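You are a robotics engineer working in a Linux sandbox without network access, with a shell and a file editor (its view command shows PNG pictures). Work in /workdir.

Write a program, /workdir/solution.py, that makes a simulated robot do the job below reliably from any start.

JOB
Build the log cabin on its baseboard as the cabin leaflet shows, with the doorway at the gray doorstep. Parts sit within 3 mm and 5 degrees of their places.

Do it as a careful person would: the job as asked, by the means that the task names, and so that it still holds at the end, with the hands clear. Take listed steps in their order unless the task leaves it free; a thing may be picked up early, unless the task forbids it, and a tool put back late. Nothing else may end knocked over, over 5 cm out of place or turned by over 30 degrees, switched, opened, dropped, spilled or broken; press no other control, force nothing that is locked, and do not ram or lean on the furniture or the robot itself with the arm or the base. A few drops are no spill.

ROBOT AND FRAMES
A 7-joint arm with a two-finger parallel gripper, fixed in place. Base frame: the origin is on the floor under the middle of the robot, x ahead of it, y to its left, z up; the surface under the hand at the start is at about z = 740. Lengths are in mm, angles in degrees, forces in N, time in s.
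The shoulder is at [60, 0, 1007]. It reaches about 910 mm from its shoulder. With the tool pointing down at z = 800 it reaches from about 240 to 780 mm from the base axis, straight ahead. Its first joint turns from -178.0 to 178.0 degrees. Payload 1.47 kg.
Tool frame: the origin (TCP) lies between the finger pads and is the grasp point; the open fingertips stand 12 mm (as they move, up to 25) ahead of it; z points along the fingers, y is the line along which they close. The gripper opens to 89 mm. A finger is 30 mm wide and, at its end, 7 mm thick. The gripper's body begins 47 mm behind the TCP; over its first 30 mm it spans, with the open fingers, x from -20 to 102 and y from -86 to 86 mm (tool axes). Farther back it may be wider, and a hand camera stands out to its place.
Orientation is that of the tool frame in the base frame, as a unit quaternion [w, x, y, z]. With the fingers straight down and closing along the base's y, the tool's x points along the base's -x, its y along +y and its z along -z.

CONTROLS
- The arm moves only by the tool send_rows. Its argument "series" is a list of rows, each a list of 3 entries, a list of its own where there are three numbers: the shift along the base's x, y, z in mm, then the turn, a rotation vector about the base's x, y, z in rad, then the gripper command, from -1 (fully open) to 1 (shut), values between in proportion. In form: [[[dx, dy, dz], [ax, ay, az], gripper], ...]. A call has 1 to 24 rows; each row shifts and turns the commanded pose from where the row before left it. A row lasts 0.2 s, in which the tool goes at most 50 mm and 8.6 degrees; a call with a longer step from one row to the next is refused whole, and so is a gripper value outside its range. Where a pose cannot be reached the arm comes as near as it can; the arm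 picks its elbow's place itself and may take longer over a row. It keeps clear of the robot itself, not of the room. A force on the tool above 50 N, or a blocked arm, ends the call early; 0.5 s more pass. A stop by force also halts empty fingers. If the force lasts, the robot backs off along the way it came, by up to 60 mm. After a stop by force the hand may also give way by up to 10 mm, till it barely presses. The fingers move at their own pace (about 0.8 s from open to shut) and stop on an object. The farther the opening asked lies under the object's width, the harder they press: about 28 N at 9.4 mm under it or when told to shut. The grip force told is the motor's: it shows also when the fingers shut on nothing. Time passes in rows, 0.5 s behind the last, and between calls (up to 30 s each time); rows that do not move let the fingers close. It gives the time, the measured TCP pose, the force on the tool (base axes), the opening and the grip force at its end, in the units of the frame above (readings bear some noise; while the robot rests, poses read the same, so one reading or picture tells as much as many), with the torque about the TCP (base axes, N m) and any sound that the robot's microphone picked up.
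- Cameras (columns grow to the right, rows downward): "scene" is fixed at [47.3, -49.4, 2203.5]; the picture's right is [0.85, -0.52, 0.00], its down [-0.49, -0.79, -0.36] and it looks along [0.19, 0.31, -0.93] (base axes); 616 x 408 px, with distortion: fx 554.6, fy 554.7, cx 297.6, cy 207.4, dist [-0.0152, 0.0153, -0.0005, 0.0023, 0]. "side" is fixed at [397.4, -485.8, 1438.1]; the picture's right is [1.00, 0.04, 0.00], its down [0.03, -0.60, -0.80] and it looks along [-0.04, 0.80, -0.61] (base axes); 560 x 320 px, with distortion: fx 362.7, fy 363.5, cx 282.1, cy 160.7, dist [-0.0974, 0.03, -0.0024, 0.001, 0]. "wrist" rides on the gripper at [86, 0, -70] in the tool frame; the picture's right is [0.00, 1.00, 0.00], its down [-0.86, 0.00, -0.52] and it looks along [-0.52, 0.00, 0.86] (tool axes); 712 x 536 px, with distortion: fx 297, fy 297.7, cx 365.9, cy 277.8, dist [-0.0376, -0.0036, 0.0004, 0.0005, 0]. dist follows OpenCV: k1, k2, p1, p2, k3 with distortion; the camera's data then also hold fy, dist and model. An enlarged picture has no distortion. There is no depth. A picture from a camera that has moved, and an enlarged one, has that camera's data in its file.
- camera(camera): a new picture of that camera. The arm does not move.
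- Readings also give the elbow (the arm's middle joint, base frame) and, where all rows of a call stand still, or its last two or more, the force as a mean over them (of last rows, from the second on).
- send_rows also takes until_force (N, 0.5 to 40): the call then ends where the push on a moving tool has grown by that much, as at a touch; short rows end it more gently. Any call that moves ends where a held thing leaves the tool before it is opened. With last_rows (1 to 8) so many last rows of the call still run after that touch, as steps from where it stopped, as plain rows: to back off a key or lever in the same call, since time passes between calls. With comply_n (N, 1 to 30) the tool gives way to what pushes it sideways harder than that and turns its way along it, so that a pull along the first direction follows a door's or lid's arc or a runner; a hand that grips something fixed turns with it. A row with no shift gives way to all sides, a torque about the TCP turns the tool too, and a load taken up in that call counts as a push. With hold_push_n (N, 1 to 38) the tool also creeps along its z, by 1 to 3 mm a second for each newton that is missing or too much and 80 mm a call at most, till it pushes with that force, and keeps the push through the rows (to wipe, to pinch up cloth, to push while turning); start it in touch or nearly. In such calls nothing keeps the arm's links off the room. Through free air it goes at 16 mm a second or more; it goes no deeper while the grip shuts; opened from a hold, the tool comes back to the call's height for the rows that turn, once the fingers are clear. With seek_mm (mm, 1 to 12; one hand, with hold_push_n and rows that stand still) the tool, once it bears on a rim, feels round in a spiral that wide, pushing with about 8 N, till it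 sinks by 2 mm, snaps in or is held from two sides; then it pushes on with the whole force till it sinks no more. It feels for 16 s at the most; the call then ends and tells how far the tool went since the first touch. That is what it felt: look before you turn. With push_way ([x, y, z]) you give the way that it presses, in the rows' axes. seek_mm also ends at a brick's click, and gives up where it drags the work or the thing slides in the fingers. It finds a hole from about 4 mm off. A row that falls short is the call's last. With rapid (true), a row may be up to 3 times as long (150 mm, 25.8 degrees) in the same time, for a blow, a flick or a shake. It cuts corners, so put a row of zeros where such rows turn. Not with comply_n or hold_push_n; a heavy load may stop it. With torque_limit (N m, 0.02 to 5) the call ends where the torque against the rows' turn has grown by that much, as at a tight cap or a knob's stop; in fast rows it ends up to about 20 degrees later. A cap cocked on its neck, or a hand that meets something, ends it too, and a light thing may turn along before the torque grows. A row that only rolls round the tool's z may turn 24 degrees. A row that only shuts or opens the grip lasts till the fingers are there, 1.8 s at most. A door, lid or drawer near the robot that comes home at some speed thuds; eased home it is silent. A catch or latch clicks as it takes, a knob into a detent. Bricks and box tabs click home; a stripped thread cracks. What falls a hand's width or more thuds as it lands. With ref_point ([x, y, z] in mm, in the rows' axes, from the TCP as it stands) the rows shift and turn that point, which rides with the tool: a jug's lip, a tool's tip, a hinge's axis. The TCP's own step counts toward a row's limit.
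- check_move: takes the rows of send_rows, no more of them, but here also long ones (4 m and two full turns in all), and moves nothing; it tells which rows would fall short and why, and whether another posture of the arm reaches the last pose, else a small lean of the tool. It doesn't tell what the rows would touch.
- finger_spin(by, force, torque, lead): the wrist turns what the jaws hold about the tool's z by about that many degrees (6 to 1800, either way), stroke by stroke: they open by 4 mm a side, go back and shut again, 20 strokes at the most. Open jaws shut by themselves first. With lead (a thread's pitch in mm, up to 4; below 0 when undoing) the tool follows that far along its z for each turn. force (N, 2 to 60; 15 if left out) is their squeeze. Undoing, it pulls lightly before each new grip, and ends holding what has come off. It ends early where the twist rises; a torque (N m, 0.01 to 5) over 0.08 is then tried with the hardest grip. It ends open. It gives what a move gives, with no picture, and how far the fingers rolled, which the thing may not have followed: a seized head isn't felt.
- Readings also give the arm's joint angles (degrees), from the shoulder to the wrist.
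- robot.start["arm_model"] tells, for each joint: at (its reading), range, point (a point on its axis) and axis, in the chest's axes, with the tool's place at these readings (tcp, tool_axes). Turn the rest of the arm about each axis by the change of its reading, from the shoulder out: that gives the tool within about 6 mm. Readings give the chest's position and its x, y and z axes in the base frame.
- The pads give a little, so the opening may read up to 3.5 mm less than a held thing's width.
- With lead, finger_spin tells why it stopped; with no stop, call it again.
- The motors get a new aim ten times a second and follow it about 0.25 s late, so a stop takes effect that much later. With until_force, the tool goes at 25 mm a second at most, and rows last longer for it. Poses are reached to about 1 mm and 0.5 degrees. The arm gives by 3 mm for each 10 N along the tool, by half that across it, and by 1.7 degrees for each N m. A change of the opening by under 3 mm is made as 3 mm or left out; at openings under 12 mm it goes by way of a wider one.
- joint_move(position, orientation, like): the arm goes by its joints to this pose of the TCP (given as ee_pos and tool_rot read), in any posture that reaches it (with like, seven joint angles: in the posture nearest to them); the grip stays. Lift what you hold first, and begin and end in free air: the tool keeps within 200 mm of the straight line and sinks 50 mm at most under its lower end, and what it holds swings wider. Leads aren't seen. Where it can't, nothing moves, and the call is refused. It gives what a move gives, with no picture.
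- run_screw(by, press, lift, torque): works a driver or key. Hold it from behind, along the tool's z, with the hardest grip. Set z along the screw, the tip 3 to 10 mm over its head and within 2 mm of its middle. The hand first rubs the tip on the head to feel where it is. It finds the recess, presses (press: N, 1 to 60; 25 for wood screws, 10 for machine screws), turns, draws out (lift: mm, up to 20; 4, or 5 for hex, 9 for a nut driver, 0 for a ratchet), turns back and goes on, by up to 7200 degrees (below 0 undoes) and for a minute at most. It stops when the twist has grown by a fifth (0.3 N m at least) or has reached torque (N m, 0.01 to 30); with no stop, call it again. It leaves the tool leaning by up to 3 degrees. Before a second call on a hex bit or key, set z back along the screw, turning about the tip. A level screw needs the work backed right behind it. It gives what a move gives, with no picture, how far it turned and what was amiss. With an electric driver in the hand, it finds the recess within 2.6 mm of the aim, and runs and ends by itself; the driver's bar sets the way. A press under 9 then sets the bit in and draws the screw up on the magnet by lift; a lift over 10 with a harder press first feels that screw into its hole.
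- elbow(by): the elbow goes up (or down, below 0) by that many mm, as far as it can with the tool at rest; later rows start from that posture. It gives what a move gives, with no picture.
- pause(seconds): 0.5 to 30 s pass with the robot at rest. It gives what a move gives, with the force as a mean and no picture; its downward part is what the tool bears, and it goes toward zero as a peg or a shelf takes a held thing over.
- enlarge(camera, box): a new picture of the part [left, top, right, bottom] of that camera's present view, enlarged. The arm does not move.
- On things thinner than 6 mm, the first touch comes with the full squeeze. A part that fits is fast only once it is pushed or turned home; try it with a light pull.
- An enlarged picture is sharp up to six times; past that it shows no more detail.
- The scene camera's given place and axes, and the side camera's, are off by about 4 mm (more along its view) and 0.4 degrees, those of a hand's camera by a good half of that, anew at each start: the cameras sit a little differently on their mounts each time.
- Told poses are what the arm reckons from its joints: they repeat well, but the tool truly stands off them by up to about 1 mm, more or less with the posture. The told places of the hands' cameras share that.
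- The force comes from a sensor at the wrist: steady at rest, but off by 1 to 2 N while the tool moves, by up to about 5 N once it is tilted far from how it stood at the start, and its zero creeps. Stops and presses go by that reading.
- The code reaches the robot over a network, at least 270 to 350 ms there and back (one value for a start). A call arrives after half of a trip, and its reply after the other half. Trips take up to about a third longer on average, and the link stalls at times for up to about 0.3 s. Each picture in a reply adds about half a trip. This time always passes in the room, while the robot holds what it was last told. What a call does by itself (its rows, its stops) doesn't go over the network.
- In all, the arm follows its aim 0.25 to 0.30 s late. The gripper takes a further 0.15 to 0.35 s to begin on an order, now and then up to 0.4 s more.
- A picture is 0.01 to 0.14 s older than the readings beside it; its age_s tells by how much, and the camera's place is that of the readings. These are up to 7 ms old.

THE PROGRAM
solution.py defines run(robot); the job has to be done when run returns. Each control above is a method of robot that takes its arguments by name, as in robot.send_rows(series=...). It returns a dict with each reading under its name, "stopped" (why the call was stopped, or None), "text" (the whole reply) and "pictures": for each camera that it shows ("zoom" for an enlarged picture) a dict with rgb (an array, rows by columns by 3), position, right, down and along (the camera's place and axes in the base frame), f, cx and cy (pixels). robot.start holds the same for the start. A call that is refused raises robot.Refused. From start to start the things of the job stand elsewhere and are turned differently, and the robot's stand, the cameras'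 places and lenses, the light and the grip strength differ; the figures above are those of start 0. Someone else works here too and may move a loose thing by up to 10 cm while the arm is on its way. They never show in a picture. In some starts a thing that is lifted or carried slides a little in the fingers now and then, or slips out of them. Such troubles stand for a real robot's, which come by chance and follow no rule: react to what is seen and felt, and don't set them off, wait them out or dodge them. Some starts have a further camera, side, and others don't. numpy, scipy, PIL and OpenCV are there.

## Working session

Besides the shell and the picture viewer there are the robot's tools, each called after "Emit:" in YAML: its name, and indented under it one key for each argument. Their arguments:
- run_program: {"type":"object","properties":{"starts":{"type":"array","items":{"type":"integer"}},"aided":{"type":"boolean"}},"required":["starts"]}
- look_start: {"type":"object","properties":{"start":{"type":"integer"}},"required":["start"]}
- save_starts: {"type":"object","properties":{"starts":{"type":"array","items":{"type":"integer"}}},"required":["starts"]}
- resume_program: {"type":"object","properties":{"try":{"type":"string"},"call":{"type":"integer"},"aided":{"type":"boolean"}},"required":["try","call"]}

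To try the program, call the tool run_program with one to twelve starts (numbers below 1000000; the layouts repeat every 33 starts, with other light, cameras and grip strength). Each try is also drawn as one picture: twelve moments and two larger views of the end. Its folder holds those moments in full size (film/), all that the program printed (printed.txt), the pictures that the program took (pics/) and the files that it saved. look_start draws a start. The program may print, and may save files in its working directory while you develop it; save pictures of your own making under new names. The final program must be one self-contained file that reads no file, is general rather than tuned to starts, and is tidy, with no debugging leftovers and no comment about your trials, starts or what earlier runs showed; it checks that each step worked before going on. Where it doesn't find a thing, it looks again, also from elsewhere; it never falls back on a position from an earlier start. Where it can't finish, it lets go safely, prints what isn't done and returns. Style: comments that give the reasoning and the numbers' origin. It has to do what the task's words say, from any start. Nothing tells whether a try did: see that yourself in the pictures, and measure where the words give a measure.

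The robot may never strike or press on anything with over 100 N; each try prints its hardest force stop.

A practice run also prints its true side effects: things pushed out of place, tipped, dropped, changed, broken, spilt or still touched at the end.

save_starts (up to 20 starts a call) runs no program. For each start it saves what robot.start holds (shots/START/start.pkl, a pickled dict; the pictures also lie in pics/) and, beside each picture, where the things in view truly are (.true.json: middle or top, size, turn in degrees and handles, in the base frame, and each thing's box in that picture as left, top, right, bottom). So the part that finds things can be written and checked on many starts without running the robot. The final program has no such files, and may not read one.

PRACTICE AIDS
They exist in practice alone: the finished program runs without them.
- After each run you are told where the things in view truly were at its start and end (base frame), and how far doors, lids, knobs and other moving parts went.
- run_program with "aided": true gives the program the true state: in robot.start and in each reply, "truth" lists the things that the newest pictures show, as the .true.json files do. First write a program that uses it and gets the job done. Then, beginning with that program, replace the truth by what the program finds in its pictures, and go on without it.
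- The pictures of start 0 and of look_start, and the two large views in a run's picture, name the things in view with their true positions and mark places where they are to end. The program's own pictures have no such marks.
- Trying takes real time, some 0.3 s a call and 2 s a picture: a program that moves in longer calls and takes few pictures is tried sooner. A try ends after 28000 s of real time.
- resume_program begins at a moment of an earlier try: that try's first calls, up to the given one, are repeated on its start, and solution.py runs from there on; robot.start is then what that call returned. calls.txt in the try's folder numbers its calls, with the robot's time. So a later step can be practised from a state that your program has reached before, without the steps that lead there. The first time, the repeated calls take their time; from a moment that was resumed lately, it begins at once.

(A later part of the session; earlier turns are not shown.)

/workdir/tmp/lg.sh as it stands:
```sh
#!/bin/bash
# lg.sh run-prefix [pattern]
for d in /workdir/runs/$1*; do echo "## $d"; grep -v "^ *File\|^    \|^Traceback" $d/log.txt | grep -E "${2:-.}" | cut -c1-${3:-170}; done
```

```bash
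cd /workdir && cat dev/35_world.py
```

```text
# ---------------------------------------------------------------- the table and what lies on it

TABLE = np.array([1280.0, 596.0])  # its sides, measured in the pictures
TABLE_Z = 740.0                    # as the task tells it; a touch makes it exact later
LEAFLET_LEAN = 30.0                # the leaflets lean back by 33 degrees or more
WOOD = ("log", "gable")
SLIDING = [4, 4, 0.01, 0.01, 0.01, 3]      # the slack of a thing that only slides on the ground


def disc(cells):
    return cv2.getStructuringElement(cv2.MORPH_ELLIPSE, (int(cells) | 1,) * 2)


def blobs(mask, least):
    """The connected parts of a mask that have at least so many cells, largest first."""
    count, labels, stats, _ = cv2.connectedComponentsWithStats(mask.astype(np.uint8))
    order = sorted(range(1, count), key=lambda k: -stats[k, cv2.CC_STAT_AREA])
    return [labels == k for k in order if stats[k, cv2.CC_STAT_AREA] >= least]


class Grid:
    """A level raster of points around the origin of T, on which pictures are laid flat."""

    def __init__(self, T, half_x, half_y, cell):
        x, y = np.meshgrid(np.arange(-half_x, half_x, cell), np.arange(-half_y, half_y, cell))
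        self.T, self.cell = T, cell
        self.points = carry(T, np.stack([x, y, 0 * x], -1))

    def share(self, views, paints, hiding=(), spread=0.2):
        """How much each cell looks like one of the paints: a mean of the views, NaN if unseen."""
        total, count = np.zeros((2,) + self.points.shape[:2])
        for view in views:
            pixels = view.project(self.points)[0]
            seen = view.sees(self.points) & (view.sample(pixels, view.covered(hiding)) == 0)
            rgb = view.sample(pixels)[seen]
            tints = tint(rgb) - view.cast
            total[seen] += np.max([likeness(paint, tints, spread) for paint in paints], axis=0)
            count[seen] += 1
        return total / np.where(count > 0, count, np.nan)

    def footprint(self, bodies, spare=0.0):
        mask = np.zeros(self.points.shape[:2], np.uint8)
        back = inv(self.T)
        for body in bodies:
            cells = (carry(back, body.points) - carry(back, self.points[0, 0]))[:, :2] / self.cell
            cv2.fillConvexPoly(mask, cv2.convexHull(cells.round().astype(np.int32)), 1)
        return cv2.dilate(mask, disc(2 * spare / self.cell)) > 0

    def rectangles(self, inside, around, sides, yaws):
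        """Scores and frames, best first, of rectangles with much of one map in and one round them."""
        inner = (sides / self.cell).round().astype(int)
        outer, size = inner + 8, inside.shape[::-1]
        best, best_yaw = np.zeros((2,) + inside.shape)
        for yaw in yaws:
            M = cv2.getRotationMatrix2D(np.array(size) / 2, yaw, 1)
            sums = [cv2.boxFilter(cv2.warpAffine(image, M, size), -1, tuple(window),
                                  normalize=False, borderType=cv2.BORDER_CONSTANT)
                    for image, window in ((inside, inner), (around, outer), (around, inner))]
            score = sums[0] / inner.prod() + (sums[1] - sums[2]) / (outer.prod() - inner.prod())
            score = cv2.warpAffine(score, M, size, flags=cv2.WARP_INVERSE_MAP)
            best, best_yaw = np.maximum(best, score), np.where(score > best, yaw, best_yaw)
        while True:
            cell = np.unravel_index(best.argmax(), best.shape)
            yield best[cell], shift(*self.points[cell]) @ turn(z=heading(self.T[:3, 0]) + best_yaw[cell])
            best[np.linalg.norm(self.points - self.points[cell], axis=2) < min(sides) - 10] = 0


def find_table(views):
    """The table's frame (x to the right, y away from the robot), or None."""
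    grid = Grid(shift(z=TABLE_Z), 1400, 1400, 6.0)
    blue = (grid.share(views, ["table"], spread=0.14) > 0.8).astype(np.uint8)
    patches = blobs(cv2.morphologyEx(blue, cv2.MORPH_OPEN, disc(5)), 250)
    if not patches:
        return None
    cells = grid.points[np.any(patches, axis=0)]
    # The leaflets hide much of the back. The front edge is where most blue cells line up foremost.
    yaws = bearing(cells.mean(0)) + np.arange(-60, 60, 0.25)
    depths = np.array([cells @ level(yaw) for yaw in yaws])
    depths -= np.percentile(depths, 0.1, axis=1, keepdims=True)
    T = turn(z=yaws[np.clip(15 - depths, 0, 10).sum(1).argmax()] - 90)
    low, high = np.percentile(carry(inv(T), cells), [0.1, 99.9], axis=0)
    if (high - low)[0] < 0.7 * TABLE[0] or (high - low)[1] > 1.2 * TABLE[1]:
        return None
    return T @ shift((low[0] + high[0]) / 2, low[1] - 3 + TABLE[1] / 2, TABLE_Z)


def find_base(views, table):
    grid = Grid(table @ shift(z=BASE_H), *TABLE / 2, 3.0)
    green = np.nan_to_num(grid.share(views, ["base"]))
    slab = SHAPES["base"].corners[0]
    T = next(grid.rectangles(green, -green, np.ptp(slab, axis=0)[:2], np.arange(0.0, 180.0, 2.0)))[1]
    tries = [Body("base", T @ turn(z=yaw) @ shift(y=-slab[:, 1].mean())) for yaw in (0, 180)]
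    for body in tries:
        fit([body], views, [6, 6, 4, 0.1, 0.1, 3], reach=(8, 4, 2))
    best = max(tries, key=lambda body: body.match)
    return best if best.match > 0.4 else None


def lying_poses(kind):
    """The ways in which a part can rest, with x along it, on ground at z = 0."""
    if kind == "slat":
        return [shift(z=SLAT_H / 2), shift(z=SLAT_H / 2 + RAIL_H)]
    if kind == "gable":
        # It stands, lies flat, or leans on something.
        return [shift(z=LOG_H / 2)] + [shift(y=-side * 4, z=z) @ turn(x=-side * tilt) for side in
                                       (-1, 1) for z, tilt in ((GABLE_W / 2, 90), (18, 60))]
    poses = [shift(z=LOG_H / 2), shift(z=LOG_W / 2) @ turn(x=90)]
    return poses + [turn(z=180) @ T for T in poses] if kind == "door" else poses


def best_bars(share, cell, kinds):
    """For each kind, the score, cell and angle of the bar that fits best into a map."""
    size = int(np.hypot(*share.shape)) + 2
    found = {kind: (-1.0,) for kind in kinds}
    for angle in np.arange(0.0, 180.0, 3.0):
        M = cv2.getRotationMatrix2D((share.shape[1] / 2, share.shape[0] / 2), angle, 1)
        M[:, 2] += (size - np.array(share.shape[::-1])) / 2
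        turned = cv2.warpAffine(share.astype(np.float32), M, (size, size))

        def mean(length, width, along=0.0, across=0.0):
            window = int(length / cell) | 1, int(width / cell) | 1
            blurred = cv2.blur(turned, window, borderType=cv2.BORDER_CONSTANT)
            return np.roll(blurred, (round(across / cell), round(along / cell)), (0, 1))

        for kind in kinds:
            length, width = (SHAPES[kind].high - SHAPES[kind].low)[:2]
            # The bar is full, also near both its ends, and the paint stops at its ends and sides.
            inside = np.minimum(*(mean(14, width - 4, s * (length / 2 - 9)) for s in (-1, 1)))
            beyond = np.maximum(*(mean(6, width - 4, s * (length / 2 + 8)) for s in (-1, 1)))
            beside = sum(mean(length, 4, 0, s * (width / 2 + 7)) for s in (-1, 1))
            score = 0.6 * mean(length - 4, width - 2) + 0.4 * inside - 0.35 * beyond - 0.15 * beside
            spot = np.unravel_index(score.argmax(), score.shape)
            if score[spot] > found[kind][0]:
                found[kind] = score[spot], cv2.invertAffineTransform(M) @ [*spot[::-1], 1], angle
    return found


class World:
    """What is known of the things on the table."""

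    def __init__(self, views, table, base):
        self.table, self.base = table.copy(), base
        self.table[2, 3] = base.T[2, 3] - BASE_H
        self.placed, self.loose = [], []
        grid = Grid(self.table @ shift(z=4), *TABLE / 2 - 12, 3.0)
        self.boards = self._find_boards(views, grid)
        self.lumps = self._find_lumps(views, grid)

    def _find_boards(self, views, grid):
        """A board is a pale rectangle of known size with the table's blue round it."""
        pale = np.nan_to_num(grid.share(views, ("board", "slat") + WOOD, spread=0.15))
        blue = np.nan_to_num(grid.share(views, ["table"]))
        boards = []
        for score, T in grid.rectangles(pale - blue, blue, np.ptp(SHAPES["board"].points, axis=0)[:2],
                                        np.arange(-20.0, 20.1, 2.0)):
            if score < 0.8:
                return boards
            boards.append(Body("board", shift(z=-4) @ T))
            fit(boards[-1:], views, SLIDING, [self.base], reach=(8, 4, 2))

    def _find_lumps(self, views, grid):
        """Whatever else hides the table: the leaflets and the cloth. They get a leaflet's slope."""
        other = (grid.share(views, ["table"], spread=0.14) < 0.15) & (grid.share(views, WOOD) < 0.4)
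        other = (other & ~grid.footprint(self.boards + [self.base], 12)).astype(np.uint8)
        # Shadows are thin and go; the brown prints on a leaflet are holes and get filled.
        other = cv2.morphologyEx(other, cv2.MORPH_OPEN, disc(3))
        for patch in blobs(other, 3000 / grid.cell ** 2):
            outlines = cv2.findContours(patch.astype(np.uint8), cv2.RETR_EXTERNAL,
                                        cv2.CHAIN_APPROX_SIMPLE)[0]
            cv2.drawContours(other, outlines, -1, 1, cv2.FILLED)
        other = cv2.morphologyEx(other, cv2.MORPH_CLOSE, disc(5))
        other = cv2.dilate(cv2.morphologyEx(other, cv2.MORPH_OPEN, disc(7)), disc(3))
        lumps = []
        for patch in blobs(other, 3000 / grid.cell ** 2):
            cells = carry(inv(self.table), grid.points[patch])[:, :2].astype(np.float32)
            rim = cv2.approxPolyDP(cv2.convexHull(cells), 4.0, True)[:, 0]
            if len(rim) > 2:
                corners = [(x, y + z * math.tan(math.radians(LEAFLET_LEAN)), z)
                           for x, y in rim for z in (0, 300)]
                lumps.append(Body("lump", self.table, Shape([("table", corners)])))
        return lumps

    @property
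    def cabin(self):
        return [self.base] + self.placed

    @property
    def things(self):
        return self.boards + self.cabin + self.loose

    def on_table(self, point):
        return (abs(carry(inv(self.table), point)[:2]) < TABLE / 2 - 40).all()

    def ground(self, points):
        """The height of the table, a board or the baseboard under each point."""
        heights = np.full(len(points), self.table[2, 3])
        for body in self.boards + [self.base]:
            slab = body.shape.corners[0]
            local = carry(inv(body.T), points)[:, :2]
            over = ((local > slab.min(0)[:2]) & (local < slab.max(0)[:2])).all(1)
            heights[over] = body.T[2, 3] + slab[:, 2].max()
        return heights

    def clearance(self, points, skip=(), enough=15.0):
        """The least distance of the points from the table and all that is on it, up to `enough`."""
        low, high = points.min(0), points.max(0)
        least = min(enough, low[2] - self.table[2, 3])
        for body in self.things + self.lumps:
            corners = body.points
            near = ((points > corners.min(0) - least) & (points < corners.max(0) + least)).all(1) \
                if (low < corners.max(0) + least).all() and (high > corners.min(0) - least).all() else []
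            if body not in skip and np.any(near):
                least = min(least, body.distance(points[near]).min())
            if least < 0:
                break
        return least

    def has_room(self, points, gap, but):
        """Are the points that far from all but the ground and that one part?"""
        return all(body.distance(points).min() > gap for body in self.cabin + self.loose + self.lumps
                   if body is not but and body.distance(points[:1])[0] < 250)

    def discover(self, views, middle=None):
        """Adds the unknown parts that the views show, on the whole table or around a point."""
        # The pictures agree best at the height of the parts' tops.
        grid = Grid(self.table @ shift(z=16), *TABLE / 2 + 30, 2.0) if middle is None else \
            Grid(shift(*middle[:2], self.table[2, 3] + 16), 160, 160, 2.0)
        new = []
        for kinds, paints in ((("slat",), ("slat",)), (("long", "end", "door", "gable"), WOOD)):
            share = np.nan_to_num(grid.share(views, paints, self.placed + self.loose))
            share[grid.footprint(self.loose + self.placed, 3) | self._off_limits(grid)] = 0
            done = np.zeros(share.shape, bool)
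            while True:
                patches = blobs((share > 0.45) & ~done, 450 / grid.cell ** 2)
                if not patches:
                    break
                body = self._explain(views, grid, share, patches[0], kinds)
                if body and self._admit(body):
                    new.append(body)
                    share[grid.footprint([body], 4)] = 0
                else:
                    done |= patches[0]
        return [body for body in new if body in self.loose]

    def _admit(self, body):
        """Adds the part, unless it lies inside one that shows more of its outline."""
        inside = [other for other in self.loose + self.placed if other.near(body, 0)
                  and min(other.distance(carry(body.T, body.shape.at[::4])).min(),
                          body.distance(carry(other.T, other.shape.at[::4])).min()) < -3]
        if any(other in self.placed or other.match * other.size[0] > body.match * body.size[0]
               for other in inside):
            return False
        self.loose = [other for other in self.loose if other not in inside] + [body]
        return True

    def _off_limits(self, grid):
        """Cells with prints or sills, which have the parts' colours."""
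        flat = grid.points.copy()
        flat[..., 2] = self.table[2, 3] + 20
        local = carry(inv(self.base.T), flat)
        sills = (abs(local[..., 0]) < 100) & (abs(abs(local[..., 1]) - BAY_Y) < 12)
        away = (abs(carry(inv(self.table), flat)[..., :2]) > TABLE / 2 + [-18, 60]).any(-1)
        return np.any([sills, away] + [lump.distance(flat) < 0 for lump in self.lumps], axis=0)

    def _explain(self, views, grid, share, patch, kinds):
        """The part that best explains a patch of paint, or None."""
        rows, columns = np.nonzero(patch)
        top, left = max(rows.min() - 10, 0), max(columns.min() - 10, 0)
        near = share * (cv2.dilate(patch.astype(np.uint8), disc(12 / grid.cell)) > 0)
        bars = best_bars(near[top:rows.max() + 10, left:columns.max() + 10], grid.cell, kinds)
        good = max(0.25, max(bar[0] for bar in bars.values()) - 0.15)
        tries = []
        for kind, (score, cell, angle) in bars.items():
            if score < good:
                continue
            middle = grid.points[0, 0] + grid.T[:3, :2] @ (grid.cell * (cell + [left, top]))
            bar = shift(*middle[:2]) @ turn(z=heading(grid.T[:3, 0]) + angle)
            half = SHAPES[kind].high[0] - 5
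            ends = self.ground(carry(bar, [[-half, 0, 0], [0, 0, 0], [half, 0, 0]]))
            if ends[1] < ends.max():                           # it leans over a board's edge
                bar = bar @ shift(z=ends[::2].mean()) @ turn(
                    y=math.degrees((ends[0] - ends[2]) / (2 * half)))
            else:
                bar = bar @ shift(z=ends[1])
            close = [view for view in views if view.sees(bar[:3, 3], 20)]
            for pose in lying_poses(kind):
                body = Body(kind, bar @ pose)
                self.refit(body, close, reach=(8, 4, 2))
                tries.append((body.match + 0.3 * score, body))
        best = max(tries, key=lambda item: item[0], default=(0, None))[1]
        return best if best and best.match > 0.4 else None

    def refit(self, body, views, reach=(4, 2, 1.5)):
        """Fits a part's pose. One that lies almost flat on the ground is then put exactly so."""
        roll = {"gable": 15, "slat": 3}.get(body.kind, 0.3)   # a log's roll hardly shows
        fit([body], views, [5, 5, 5, roll, 6, 6], self.cabin + self.loose, reach)
        lying = body.T @ body.resting
        flat = shift(*lying[:3, 3]) @ turn(z=heading(lying[:3, 0])) @ inv(body.resting)
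        points = carry(flat, body.shape.points)
        under = self.ground(body.middle[None])[0]
        if lying[2, 2] < 0.99 or abs(lying[2, 0]) > 0.06 or self.ground(points).max() > under:
            return
        for height in (under, under + RAIL_H) if body.kind == "slat" else (under,):
            if abs(points[:, 2].min() - height) < 4:
                body.T = shift(z=height - points[:, 2].min()) @ flat
                fit([body], views, SLIDING, self.cabin + self.loose, reach[-2:], shift(*body.middle))

    def revise(self, views, middle):
        """Checks the parts that the views show in full, and adds new ones around a point."""
        for board in self.boards:
            fit([board], views, [3, 3, 0.01, 0.01, 0.01, 0.5], self.cabin + self.loose, (8, 4, 1.5))
        for body in list(self.loose):
            showing = [view for view in views if view.sees(body.points).all()]
            if len(showing) > 1:
                self.refit(body, showing)
                if body.match < 0.4:
                    self.loose.remove(body)
        return self.discover(views, middle)
```

```bash
cd /workdir && cat dev/40_arm.py dev/50_scout.py
```

```text
# ---------------------------------------------------------------- the arm

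SHOULDER = np.array([60.0, 0.0, 1007.0])
FULL_OPEN = 89.0
SHORT = "the arm fell short"


def upright_hand(yaw):
    """The tool's axes with the fingers straight down and the camera toward `yaw`."""
    return turn(z=yaw) @ turn(x=180)


def bearing(point):
    return heading(point - SHOULDER)


def radius(point):
    return float(np.hypot(*(point - SHOULDER)[:2]))


def stance(T, wrist=None):
    """A tool pose as x, y, z, yaw and lean (a level rotation vector), to be blended linearly.

    The yaw is unwrapped as the last joint needs it, whose zero has the camera
    pointing away from the robot. That joint's reading settles the doubtful half turn.
    """
    axis = np.cross(-UP, T[:3, 2])
    lean = unit(axis) * angle_between(-UP, T[:3, 2])
    ahead = bearing(T[:3, 3]) - (0.0 if wrist is None else wrist)
    yaw = ahead + wrap(heading((turn(*-lean) @ T)[:3, 0]) - ahead)
    return np.r_[T[:3, 3], yaw, lean[:2]]


def posed(s):
    return shift(*s[:3]) @ turn(s[4], s[5]) @ upright_hand(s[3])


def strain(T):
    """How awkward a tool pose is: 0 when easy, 1 at the arm's limits."""
    # The link lengths are those of the arm's model: the wrist lies 247 mm behind the TCP and
    # 76 mm to the robot's side, and the stretched arm takes it 649 mm from the shoulder.
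    way = T[:3, 2]
    out = T[:3, 3] - 247.0 * way - SHOULDER
    span = np.linalg.norm(out - 76.0 * unit(out - way * (out @ way)))
    wrist = abs(stance(T)[3] - bearing(T[:3, 3]))
    return max(0.0, (span - 590.0) / 52.0, (250.0 - span) / 110.0,
               (250.0 - radius(T[:3, 3])) / 100.0, (wrist - 110.0) / 55.0)


def shell(x0, x1, y0, y1, z0, z1, step):
    """Points on the faces of a box."""
    lines = [np.linspace(a, b, math.ceil(abs(b - a) / step) + 1)
             for a, b in ((x0, x1), (y0, y1), (z0, z1))]
    points = np.stack(np.meshgrid(*lines), -1).reshape(-1, 3)
    return points[((points == [x0, y0, z0]) | (points == [x1, y1, z1])).any(1)]


@functools.lru_cache(None)
def hand_points(opening):
    """Points on the hand in the tool frame. All but the fingers have 5 mm to spare."""
    tip, half = tip_ahead(opening), opening / 2
    # A finger is 7 mm thick at its end and 32 mm at its joint, 60 mm farther back.
    fingers = [(x, side * (half + share * (7 + 0.42 * back)), tip - back)
               for x in (-15, -7.5, 0, 7.5, 15) for side in (-1, 1) for share in (0, 0.5, 1)
               for back in (0, 2.5, 5, 8, 12, 16, 21, 28, 36, 44)]
    return np.vstack([fingers,
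                      shell(-25, 25, -half - 46, half + 46, -90, tip - 50, 12),     # linkage
                      shell(-43, 43, -62, 62, -150, -77, 16),                       # housing
                      shell(60, 107, -28, 28, -150, -50, 14),                       # camera
                      shell(-67, 55, -55, 55, -310, -95, 28)])                      # wrist


class Arm:
    """Moves the tool along straight, eased legs and keeps the newest readings."""

    def __init__(self, robot):
        self.robot, self.readings = robot, robot.start
        self.asked = FULL_OPEN
        # The pose readings are biased against the told place of the hand's camera.
        # Everything is measured by that camera, so its pictures set the bias.
        self.bias = np.zeros(6)
        # Rows add up on the commanded pose, which the tool misses by some 0.3 mm at random.
        self.aim = self.pose
        self.agree_with(View(robot.start["pictures"]["wrist"]), 1.0)

    @property
    def pose(self):
        w, x, y, z = self.readings["tool_rot"]
        axes = turn(*self.bias[3:])[:3, :3] @ Rotation.from_quat([x, y, z, w]).as_matrix()
        return frame(axes, self.readings["ee_pos"] + self.bias[:3])

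    @property
    def opening(self):
        return self.readings["opening"]

    @property
    def stance(self):
        return stance(self.aim, self.readings["joint angles"][6])

    def agree_with(self, view, share=0.15):
        before = self.pose
        self.bias += share * np.r_[(view.tool - before)[:3, 3], twist(view.tool @ inv(before))[3:]]
        self.aim = self.pose @ inv(before) @ self.aim

    def _rows(self, poses):
        grip = float(np.clip(1 - 2 * self.asked / FULL_OPEN, -1, 1))
        return [[(b[:3, 3] - a[:3, 3]).tolist(),
                 Rotation.from_matrix(b[:3, :3] @ a[:3, :3].T).as_rotvec().tolist(), grip]
                for a, b in zip([self.aim] + poses, poses)]

    def send(self, poses, **options):
        """Goes through the poses, one for each row. Returns why it was stopped, or None."""
        for first in range(0, len(poses), 24):
            batch = poses[first:first + 24]
            self.readings = self.robot.send_rows(series=self._rows(batch), **options)
            self.aim = batch[-1]
            if self.readings["stopped"] or "out of reach" in self.readings["text"]:
                self.aim = self.pose
                return self.readings["stopped"] or SHORT
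        for _ in range(4):
            if np.linalg.norm((self.pose - self.aim)[:3, 3]) < 4:
                return None
            self.readings = self.robot.pause(seconds=0.5)      # the arm lags on fast swings
        self.aim = self.pose
        return SHORT

    def path(self, goals, step=48.0, swing=8.0):
        """Poses for rows of at most `step` mm and `swing` degrees, slower near each goal."""
        poses, a = [], self.stance
        for goal in goals:
            b = stance(goal)
            rows = max(np.linalg.norm((b - a)[:3]) / step,
                       np.linalg.norm((b - a)[3:]) * 1.05 / swing)
            count = math.ceil(rows + 1.2) if rows > 0.3 else 1
            pace = np.minimum(1.0, np.minimum(np.arange(count), np.arange(count)[::-1]) * 0.6 + 0.4)
            poses += [posed(a + (b - a) * share) for share in pace.cumsum() / pace.sum()]
            a = b
        return poses

    def move(self, *goals, step=48.0, swing=8.0, **options):
        return self.send(self.path(goals, step, swing), **options)

    def settle(self):
        """Waits in free air till the tool is at rest, and learns where rows really lead."""
        for _ in range(5):
            before = self.pose
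            self.readings = self.robot.pause(seconds=0.5)
            if np.linalg.norm(twist(inv(before) @ self.pose)) < 0.6:
                break
        self.aim = blend(self.aim, self.pose, 0.2)

    def raise_elbow(self):
        """Rows let the elbow drift aside (joint 3 shows it), till some joint comes to its end."""
        for _ in range(3):
            if abs(self.readings["joint angles"][2]) > 35:
                self.readings = self.robot.elbow(by=200)
                self.aim = blend(self.aim, self.pose, 0.5)

    def grip(self, opening):
        self.asked = opening
        self.send([self.aim])


# ---------------------------------------------------------------- getting about and looking

SIGHT = unit([-0.19, 0.0, 0.98])   # the middle of what the hand's camera sees past the fingers
HIGH = 1040.0                      # with the tool this high, nothing on the table is in the way


class Trouble(Exception):
    """A step didn't work out. The message says how."""


def aimed(target, distance, yaw, sight):
    """The tool pose from which the hand's camera sees the target along that sight line."""
    T = upright_hand(yaw)
    now = T[:3, :3] @ SIGHT
    T = turn(*unit(np.cross(now, sight)) * angle_between(now, sight)) @ T
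    return shift(*target - distance * sight - carry(T, EYE[:3, 3])) @ T


def vantages(target, distance, yaw, sight):
    """Reachable tool poses for seeing the target, from the wished one to ever less alike."""
    changes = itertools.product((0, -30, 30, -60, 60), range(0, 61, 10), range(0, 360, 30),
                                (0, 50, 100, 170, 250))
    for swing, tilt, way, more in sorted(changes, key=lambda c: abs(c[0]) / 3 + c[1] + c[3] / 5):
        line = turn(*tilt * level(way))[:3, :3] @ sight
        if line[2] < -0.55 and (tilt or not way):
            T = aimed(target, distance + more, yaw + swing, line)
            if strain(T) < 0.85:
                yield T


def eased(T):
    """The pose, drawn in toward the robot or out from it as far as the arm's reach asks."""
    way = level(bearing(T[:3, 3]))
    poses = [shift(*gap * way) @ T for gap in sorted(range(-200, 201, 20), key=abs)]
    return min(poses, key=lambda pose: round(max(0.8, strain(pose)), 2))


class Scout:
    """Moves the hand about the table without touching anything, and keeps the map of it."""

    def __init__(self, robot):
        self.robot, self.arm = robot, Arm(robot)
        self.lens = View(robot.start["pictures"]["wrist"])
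        self.mount, self.cast = np.eye(4), np.zeros(2)
        self.world = None
        self.held, self.hold = None, None      # the part in the hand, and its pose in the tool frame

    def room(self, T, opening=None, skip=(), enough=15.0):
        """How far the hand, with what it holds, stays from everything when the tool is at T."""
        points = hand_points(round(self.arm.opening if opening is None else opening))
        if self.held:
            points = np.vstack([points, carry(self.hold, self.held.shape.at[::4])])
        return self.world.clearance(carry(T, points), skip, enough)

    def way_to(self, goal):
        """The lowest free way to the goal: up, across and down."""
        start = self.arm.aim
        if self.world is None:
            return shift(z=max(0.0, HIGH - start[2, 3])) @ start, goal
        margin = min(self.room(start), self.room(goal)) - 2
        ease = max(0.97, strain(start), strain(goal)) + 0.02
        middle = posed((self.arm.stance + stance(goal)) / 2)
        ways = [[goal]]
        for height in np.arange(min(start[2, 3], goal[2, 3]), HIGH + 100, 25.0):
            a, b, c = (eased(shift(z=max(0.0, height - T[2, 3])) @ T) for T in (start, middle, goal))
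            ways += [[a, c, goal], [a, b, c, goal]]
        for way in ways:
            poses = self.arm.path(way, step=15.0, swing=6.0)
            if all(strain(T) < ease for T in poses) and all(self.room(T) > margin for T in poses):
                return way
        raise Trouble("there is no free way for the hand")

    def travel(self, goal):
        for _ in range(3):
            stop = self.arm.move(*self.way_to(goal))
            if stop not in (None, SHORT):
                break
            self.arm.raise_elbow()
            if not stop:
                return
        raise Trouble(stop)

    def go(self, *goals, **options):
        stop = self.arm.move(*goals, **options)
        if stop:
            raise Trouble(stop)

    def shot(self, points):
        """An enlarged picture of the points and their surroundings from where the hand is."""
        self.arm.settle()
        self.lens.T = self.arm.pose @ EYE
        pixels = self.lens.project(points)[0]
        # Outside these bounds the picture shows only the hand or is blurred by the lens.
        low = np.clip(pixels.min(0), [60, 0], [560, 280])
        high = np.clip(pixels.max(0), low + 100, [660, 380])
        picture = self.robot.enlarge(camera="wrist", box=[int(c) for c in (*low, *high)])
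        view = View(picture["pictures"]["zoom"], self.arm.opening, self.mount, self.cast)
        self.arm.agree_with(view)
        return view

    def look(self, target, span, distance, yaw, sight):
        """A picture of all within `span` of the target, from as near the wished place as may be."""
        for T in vantages(target, distance, yaw, sight):
            if self.room(T, enough=25.0) >= 25.0 if self.world else T[2, 3] >= HIGH:
                self.travel(T)
                return self.shot(target + [span * level(angle) for angle in range(0, 360, 30)])
        raise Trouble("there is no place to look from")

    def look_across(self, body, spare=45.0):
        """Two pictures of a part, 20 degrees to either side of it, which gives its height."""
        across = 0.36 * level(heading(body.T[:3, 0]) + 90)
        across *= np.sign(across @ (body.middle - self.arm.pose[:3, 3]) + 1e-6)
        length = body.size[0]
        return [self.look(body.middle, length / 2 + spare, 170 + 0.6 * length,
                          bearing(body.middle), unit(side * across - UP)) for side in (1, -1)]

    def find_table(self):
        """Finds the table with the fixed camera; if that fails, the hand's camera looks round."""
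        scene = View(self.robot.camera(camera="scene")["pictures"]["scene"])
        scene.cast = colour_cast([scene])
        table, views = find_table([scene]), []
        here = self.arm.pose[:3, 3]
        for swing, tilt in itertools.product((-100, -50, 0, 50, 100), (20, 55)):
            if table is None:
                yaw = bearing(here) + swing
                self.travel(eased(shift(*here[:2], HIGH + 100) @ turn(*tilt * level(yaw - 90))
                                  @ upright_hand(yaw)))
                self.arm.settle()
                views.append(View(self.robot.camera(camera="wrist")["pictures"]["wrist"], FULL_OPEN))
        if views:
            table = find_table(self.balance(views))
        if table is None:
            raise Trouble("the table isn't to be seen")
        return table

    def balance(self, views):
        self.cast = colour_cast(views)
        for view in views:
            view.cast = self.cast
        return views

    def survey(self, table):
        """Pictures of the table's front part in two rows, which overlap by half."""
        side = np.sign(carry(inv(table), self.arm.pose[:3, 3])[0] + 1e-6)
        spots = [(side * way * u, depth - TABLE[1] / 2, 10.0)
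                 for way, depth in ((1, 110), (-1, 300)) for u in (460, 230, 0, -230, -460)]
        return [self.look(spot, 270.0, 400.0, heading(table[:3, 1]), -UP)
                for spot in carry(table, spots)]

    def map_table(self):
        """Makes the map, and calibrates the hand's camera on the baseboard."""
        table = self.find_table()
        views = self.balance(self.survey(table))
        table = next(T for T in (find_table(views), table) if T is not None)
        base = find_base(views, table)
        if base is None:
            raise Trouble("the baseboard isn't to be seen")
        self.world = World(views, table, base)
        self.world.discover(views)
        # Seen from all round, the baseboard tells how the camera sits on the hand,
        # except for how high; a touch between the sills supplies that.
        ahead = heading(table[:3, 1])
        for swing, tilt, way in ((0, 25, 180), (0, 20, 0), (75, 22, 150), (75, 12, -90),
                                 (-75, 12, 90), (-75, 22, 210)):
            sight = -unit(UP + math.tan(math.radians(tilt)) * level(ahead + way))
            views.append(self.look(base.T[:3, 3], 170.0, 270.0, ahead + swing, sight))
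        fit([base], views, [4, 4, 4, 0.1, 0.1, 1], self.world.loose)
        base.T[2, 3] = self.feel(base.T)
        self.mount = fit([base], views, [4, 4, 0.2, 0.1, 0.1, 1], self.world.loose, (4, 2, 1.5),
                         mount_slack=[3, 3, 3, 0.4, 0.4, 0.4])
        self.world = World(views, table, base)
        self.world.discover(views)

    def feel(self, spot):
        """The height at which the shut fingers touch down on a level spot."""
        self.arm.grip(0.0)
        T = min((spot @ shift(z=tip_ahead(0)) @ upright_hand(yaw) for yaw in (0, 180)), key=strain)
        self.travel(shift(z=40) @ T)
        self.go(shift(z=14) @ T)
        touched = self.arm.move(shift(z=-10) @ T, step=2.0, until_force=3.5)
        height = self.arm.pose[2, 3] - tip_ahead(0)
        self.go(shift(z=50) @ T)
        if not touched:
            raise Trouble("the fingers didn't meet the baseboard")
        return height

    def examine(self, body):
        """Looks at a loose part closely and tells anew what lies there; None if it is gone."""
        views = self.look_across(body)
        self.world.loose.remove(body)
        found = self.world.revise(views, body.middle)
        return next((new for new in found if new.kind == body.kind
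                     and np.linalg.norm(new.middle - body.middle) < 25), None)
```

```bash
cd /workdir && cat dev/zz_debug.py dev/dbg.py dev/load.py tmp/m.py; tmp/lg.sh 025_start1 "." 150 | tail -60
```

```text
# ======================= DEV ONLY
import pickle, time, traceback
np.set_printoptions(precision=1,suppress=True,linewidth=200)
LOG=open('log.txt','w')
def say(*a):
    print(*a,file=LOG,flush=True)
def desc(b):
    T=b.T; return '%s %s yaw %.1f pitch %.1f roll %.1f m %.2f'%(b.kind,b.middle.round(1),heading(T[:3,0]),math.degrees(math.asin(np.clip(T[2,0],-1,1))),math.degrees(math.atan2(T[2,1],T[2,2])),b.match)
def overlay(view,bodies,others=(),s=1.0,gam=0.7):
    im=cv2.resize((255*(view.rgb.clip(0,255)/255)**gam).astype('u1'),None,fx=s,fy=s,interpolation=cv2.INTER_CUBIC)
    for b in bodies:
        e=Edges(b,view,list(bodies)+list(others),1.5)
        if not e.count: continue
        g,w=e.pull(np.zeros(e.count),0.4)
        for u,ww,su in zip(view.project(e.at)[0],w,e.sure):
            c=((0,255,0) if su else (0,255,255)) if ww>.4 else ((255,0,0) if su else (255,0,255))
            cv2.circle(im,tuple(int(x) for x in ((u+.5)*s-.5)*16),16,c,-1,cv2.LINE_AA,4)
    return im
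class Counting:
    def __init__(s,r): s.r=r; s.n=0; s.start=r.start; s.Refused=r.Refused; s.last=r.start; s.pics={}
    def __getattr__(s,k):
        f=getattr(s.r,k)
        def g(**kw):
            s.n+=1; out=f(**kw); s.last=out
            if out.get('stopped') and 'as much as was asked' not in out['stopped']: say('   !',s.n,k,out['stopped'],out.get('contact_force'))
            if k=='send_rows' and VERBOSE: say(s.n,out['text'][:VERBOSE])
            if 'sound' in out and out['sound']: say('   sound',s.n,out['sound'])
            return out
        return g
def wrap_method(cls,name,after):
    f=getattr(cls,name)
    def g(self,*a,**k):
        r=f(self,*a,**k); after(self,r,*a,**k); return r
    setattr(cls,name,g)
def state(self):
    w=self.world; pk=lambda L:[(b.kind,b.T,b.shape.points if b.kind=='lump' else None) for b in L]
    return dict(n=self.robot.n,mount=self.mount,cast=self.cast,bias=self.arm.bias,aim=self.arm.aim,asked=self.arm.asked,table=w.table,base=w.base.T,
        placed=pk(w.placed),loose=pk(w.loose),boards=pk(w.boards),lumps=pk(w.lumps),lens=(self.lens.f,self.lens.centre))
def world_of(S):
    w=World.__new__(World); w.table=S['table']; w.base=Body('base',S['base'])
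    for k in ('placed','loose','boards','lumps'): setattr(w,k,[Body(a,T,None if P is None else Shape([('table',P)])) for a,T,P in S[k]])
    return w
def revive(robot,S):
    global RESUMED; RESUMED=1
    self=Builder.__new__(Builder); robot.n=S['n']; self.robot=robot
    a=self.arm=Arm.__new__(Arm); a.robot=robot; a.readings=robot.start; a.bias=S['bias']; a.aim=S['aim'] if np.linalg.norm((a.pose-S['aim'])[:3,3])<3 else a.pose; a.asked=S['asked']
    self.lens=View.__new__(View); self.lens.f,self.lens.centre=S['lens']
    self.mount,self.cast,self.world,self.held,self.hold=S['mount'],S['cast'],world_of(S),None,None
    self.map_table=lambda:None
    return self
VERBOSE=0; RESUME=None; TEST=None
def a_shot(self,v,*a): v.n=self.robot.n; self.views=getattr(self,'views',[])[-3:]+[v]
wrap_method(Scout,'shot',a_shot)
def a_map(self,r):
    w=self.world; say(self.robot.n,'map',desc(w.base),'mount',twist(self.mount).round(2).tolist(),'tz %.1f'%w.table[2,3],'boards',len(w.boards),'lumps',len(w.lumps),{k:sum(b.kind==k for b in w.loose) for k in TWINS})
wrap_method(Scout,'map_table',a_map)
wrap_method(Scout,'examine',lambda s,r,b:say(s.robot.n,' examine',desc(r) if r else 'GONE '+desc(b)))
wrap_method(Builder,'pick',lambda s,r,g:say(s.robot.n,' pick',desc(g.body),'hold',twist(g.hold@turn(x=180))[:3],'lean %.0f'%angle_between(g.T[:3,2],-UP),'open %.1f -> %.1f'%(g.opening,s.arm.opening)))
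wrap_method(Builder,'put',lambda s,r,p:say(s.robot.n,' put',desc(s.world.loose[-1])))
wrap_method(Builder,'shove',lambda s,r,a,b:say(s.robot.n,' shove',a[:3,3],b[:3,3]))
wrap_method(World,'revise',lambda s,r,v,m:m is None and say('  resurvey',{k:sum(b.kind==k for b in s.loose) for k in TWINS},[desc(b) for b in r]))
_send=Arm.send
def send(self,poses,**k):
    j0=self.readings['joint angles']; s0=self.stance
    r=_send(self,poses,**k)
    if r and 'short' in r: say('   short: from',s0,j0,'\n   to',stance(poses[-1]),'strain %.2f'%max(map(strain,poses)),'\n   at',self.stance,self.readings['joint angles'],self.readings['contact_force'])
    return r
Arm.send=send
_line_up=Builder.line_up
def line_up(self,*a):
    h,b=self.hold,self.world.base.T
    try: return _line_up(self,*a)
    finally:
        if self.held:
            say(self.robot.n,' line_up dhold',twist(shift(z=-15)@self.hold@inv(h)@shift(z=15)).round(2).tolist(),'m %.2f'%self.held.match,'dbase',twist(inv(b)@self.world.base.T)[[0,1,5]].round(2).tolist(),'m %.2f'%self.world.base.match)
            v=self.views[-1]; self.held.T=v.tool@self.hold
            cv2.imwrite('o%04d.jpg'%v.n,overlay(v,self.world.cabin+[self.held])[...,::-1])
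Builder.line_up=line_up
def a_mis(s,r,b,seat):
    d=twist(inv(s.world.base.T@seat.T)@min((b.T@t for t in TWINS[b.kind]),key=lambda T:np.linalg.norm(T-s.world.base.T@seat.T)))
    say(s.robot.n,'==',seat.name,'off %.2f'%r,d,'m %.2f'%b.match,'t %.0f'%s.arm.readings['clock'])
    for v in s.views[-2:]: cv2.imwrite('o%04d.jpg'%v.n,overlay(v,[b],s.world.cabin)[...,::-1])
wrap_method(Builder,'misfit',a_mis)
_fetch=Builder.fetch
def fetch(self,seat):
    pickle.dump(state(self),open('s%04d.pkl'%self.robot.n,'wb')); say(self.robot.n,'fetch',seat.name)
    return _fetch(self,seat)
Builder.fetch=fetch
_run=run
def run(robot):
    try:
        if RESUME:
            import base64; b=revive(Counting(robot),pickle.loads(base64.b64decode(RESUME)))
            if TEST: TEST(b)
            else: b.build(leaflet_seats()[len(b.world.placed):])
        elif TEST:
            b=Builder(Counting(robot)); b.map_table(); pickle.dump(state(b),open('s%04d.pkl'%b.robot.n,'wb')); TEST(b)
        else: _run(Counting(robot))
    except Exception: say(traceback.format_exc()); print(traceback.format_exc()[-200:])
import glob, json, os, pickle, time
from PIL import Image
np.set_printoptions(precision=2,suppress=True,linewidth=200)
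def loadpic(f):
    p=json.load(open(f.replace('.png','.json')))
    p['rgb']=np.array(Image.open(f).convert('RGB')); return p
def overlay(view,bodies,others=(),s=1.5,gam=0.7):
    im=cv2.resize((255*(view.rgb.clip(0,255)/255)**gam).astype('u1'),None,fx=s,fy=s,interpolation=cv2.INTER_CUBIC)
    for b in bodies:
        e=Edges(b,view,list(bodies)+list(others),1.5)
        if not e.count: continue
        g,w=e.pull(np.zeros(e.count),0.4)
        for u,ww,su in zip(view.project(e.at)[0],w,e.sure):
            c=((0,255,0) if su else (0,255,255)) if ww>.4 else ((255,0,0) if su else (255,0,255))
            cv2.circle(im,tuple(int(x) for x in ((u+.5)*s-.5)*16),16,c,-1,cv2.LINE_AA,4)
    return im
def sheet(ims,out,cols,labels=None):
    w=max(i.shape[1] for i in ims);h=max(i.shape[0] for i in ims); rows=(len(ims)+cols-1)//cols
    M=np.zeros((h*rows,w*cols,3),'u1')
    for k,i in enumerate(ims):
        M[(k//cols)*h:(k//cols)*h+i.shape[0],(k%cols)*w:(k%cols)*w+i.shape[1]]=i
        if labels: cv2.putText(M,str(labels[k]),((k%cols)*w+3,(k//cols)*h+14),0,.5,(255,255,0))
    Image.fromarray(M).save(out)
def desc(b):
    T=b.T; return '%s %s yaw %.1f pitch %.1f roll %.1f m %.2f'%(b.kind,b.middle.round(1),heading(T[:3,0]),math.degrees(math.asin(T[2,0])),math.degrees(math.atan2(T[2,1],T[2,2])),b.match)
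def world_of(S):
    if isinstance(S,str): S=pickle.load(open(S,'rb'))
    w=World.__new__(World); w.table=S['table']; w.base=Body('base',S['base'])
    for k in ('placed','loose','boards','lumps'): setattr(w,k,[Body(a,T,None if P is None else Shape([('table',P)])) for a,T,P in S[k]])
    return w
import glob as _g
for _f in sorted(_g.glob('/workdir/dev/[0-9][0-9]_*.py'))+['/workdir/dev/dbg.py']: exec(compile(open(_f).read(),_f,'exec'))
import sys,cv2,numpy as np
from PIL import Image
# m.py cols scale files...
cols=int(sys.argv[1]); sc=float(sys.argv[2]); fs=sys.argv[3:]
ims=[cv2.resize(np.array(Image.open(f).convert('RGB')),None,fx=sc,fy=sc,interpolation=cv2.INTER_AREA if sc<1 else cv2.INTER_CUBIC) for f in fs]
w=max(i.shape[1] for i in ims);h=max(i.shape[0] for i in ims); rows=(len(ims)+cols-1)//cols
M=np.zeros((h*rows,w*cols,3),'u1')
for k,i in enumerate(ims):
    M[(k//cols)*h:(k//cols)*h+i.shape[0],(k%cols)*w:(k%cols)*w+i.shape[1]]=i
    cv2.putText(M,fs[k].split('/')[-1],((k%cols)*w+3,(k//cols)*h+14),0,.5,(255,255,0))
Image.fromarray(M).save('/workdir/tmp/a.png')
735 == front long of course 6 off 0.27 [-0.7 -0.3 -0.1 -0.1  0.1 -0.2] m 0.74 t 1240
735 fetch left gable of course 7
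746  examine gable [618.9 228.2 775.3] yaw 136.4 pitch 0.0 roll 0.0 m 0.64
754  pick gable [619.3 228.2 775.3] yaw 136.0 pitch 0.0 roll 0.0 m 0.71 hold [-0.  -0.  28.2] lean 0 open 26.4 -> 14.4
757  line_up dhold [-4.99, -0.23, 0.77, 0.0, 7.74, -0.08] m 0.50 dbase [0.18, -0.44, 0.01] m 0.53
   h 9.7 True
764  line_up dhold [0.05, -0.03, -0.13, 0.01, 0.27, -0.03] m 0.26 dbase [-0.18, 0.8, -0.09] m 0.58
   h 6.7 True
770  line_up dhold [-9.88, 0.07, 0.38, 0.01, 0.77, -0.01] m 0.37 dbase [0.26, 0.04, 0.05] m 0.54
   h 9.9 True
TROUBLE the left gable of course 7 doesn't go in
780  put gable [228.9 444.8 784.7] yaw -135.1 pitch 0.4 roll 0.4 m 0.37
780 fetch left gable of course 7
786  examine gable [240.8 456.4 775.3] yaw 44.9 pitch -0.0 roll -0.0 m 0.75
794  pick gable [241.1 456.7 775.3] yaw 44.7 pitch -0.0 roll -0.0 m 0.61 hold [ 0.  -0.  28.2] lean 0 open 26.4 -> 14.4
797  line_up dhold [0.35, -0.31, -0.34, -0.02, 0.46, 0.03] m 0.52 dbase [-0.27, -0.46, 0.08] m 0.56
   h 4.7 True
803  line_up dhold [-0.01, 0.02, -0.25, -0.02, -0.06, 0.03] m 0.53 dbase [0.16, -0.04, -0.03] m 0.55
   h 4.9 True
809  line_up dhold [0.05, -0.03, -0.14, -0.01, -0.03, 0.01] m 0.52 dbase [-0.11, -0.3, -0.04] m 0.60
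   h 0.8 True
824 == left gable of course 7 off 0.45 [-1.1  0.2 -0.7  0.   0.2  0. ] m 0.60 t 1384
824 fetch right gable of course 7
830  examine gable [723.1 192.4 775.3] yaw 136.4 pitch 0.0 roll 0.0 m 0.66
838  pick gable [723.4 192.6 775.3] yaw 136.1 pitch 0.0 roll 0.0 m 0.69 hold [-0.  -0.  28.2] lean 0 open 26.4 -> 14.4
841  line_up dhold [0.04, -0.18, -0.35, 0.0, 0.11, -0.07] m 0.54 dbase [-0.75, -0.48, -0.07] m 0.56
   h 0.3 True
852 == right gable of course 7 off 0.34 [-0.8  0.1 -0.6  0.   0.2 -0.1] m 0.61 t 1432
852 fetch lower back slat
859  examine slat [475.8  56.5 761.6] yaw 136.4 pitch 0.0 roll -0.0 m 0.52
TROUBLE the fingers shut to 0 mm on the slat
   ! 867 send_rows stopped in row 3: the held thing left the tool; the commanded pose is now the measured one [-0.1, 0.3, 0.0]
867 fetch lower back slat
874  examine slat [474.2  55.6 761.6] yaw 136.3 pitch 0.0 roll -0.0 m 0.50
TROUBLE the fingers shut to 0 mm on the slat
   ! 882 send_rows stopped in row 3: the held thing left the tool; the commanded pose is now the measured one [-0.2, 0.2, 0.1]
882 fetch lower back slat
889  examine slat [473.3  54.7 761.6] yaw 136.3 pitch 0.0 roll -0.0 m 0.49
897  pick slat [473.6  54.  761.6] yaw 136.2 pitch 0.0 roll -0.0 m 0.76 hold [-12.    0.   23.6] lean 0 open 44.6 -> 32.9
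901  line_up dhold [1.0, -0.39, 0.04, 0.01, -0.22, -0.04] m 0.76 dbase [0.26, 0.45, 0.01] m 0.46
   h 1.4 True
912 == lower back slat off 0.43 [-0.2  1.2  0.3 -0.4 -0.1  0.1] m 0.70 t 1535
912 fetch lower front slat
919  examine slat [515.3  97.8 761.6] yaw 136.3 pitch 0.0 roll -0.0 m 0.51
927  pick slat [515.7  97.2 761.6] yaw 136.5 pitch 0.0 roll -0.0 m 0.74 hold [-12.    0.   23.6] lean 0 open 44.6 -> 32.9
931  line_up dhold [-0.45, -0.05, -0.13, 0.0, 0.03, -0.03] m 0.73 dbase [-0.09, 0.47, 0.02] m 0.63
   h 1.7 True
942 == lower front slat off 0.58 [ 0.9 -0.4  1.4 -0.7  0.1 -0. ] m 0.74 t 1590
942 fetch upper back slat
949  examine slat [554.4 139.  761.6] yaw 136.4 pitch 0.0 roll -0.0 m 0.53
957  pick slat [555.2 139.  761.6] yaw 136.4 pitch 0.0 roll -0.0 m 0.75 hold [-12.    0.   23.6] lean 0 open 44.6 -> 32.9
960  line_up dhold [0.0, -0.26, 0.04, 0.01, -0.2, -0.06] m 0.59 dbase [0.23, -0.67, -0.09] m 0.80
   h 1.6 True
971 == upper back slat off 0.70 [ 1.3  1.6  0.3 -0.1 -0.2  0.1] m 0.61 t 1640
971 fetch upper front slat
977  examine slat [593.9 180.3 761.6] yaw 136.4 pitch 0.0 roll -0.0 m 0.50
985  pick slat [594.2 180.2 761.6] yaw 136.5 pitch 0.0 roll -0.0 m 0.72 hold [-11.5   0.   28.3] lean 10 open 44.6 -> 32.9
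988  line_up dhold [7.27, -0.35, -1.15, 0.02, -0.31, 0.06] m 0.35 dbase [0.37, -0.1, -0.04] m 0.74
   h 2.0 True
999 == upper front slat off 2.37 [-6.9  0.2  1.6 -0.3  0.3 -0.2] m 0.66 t 1688
```

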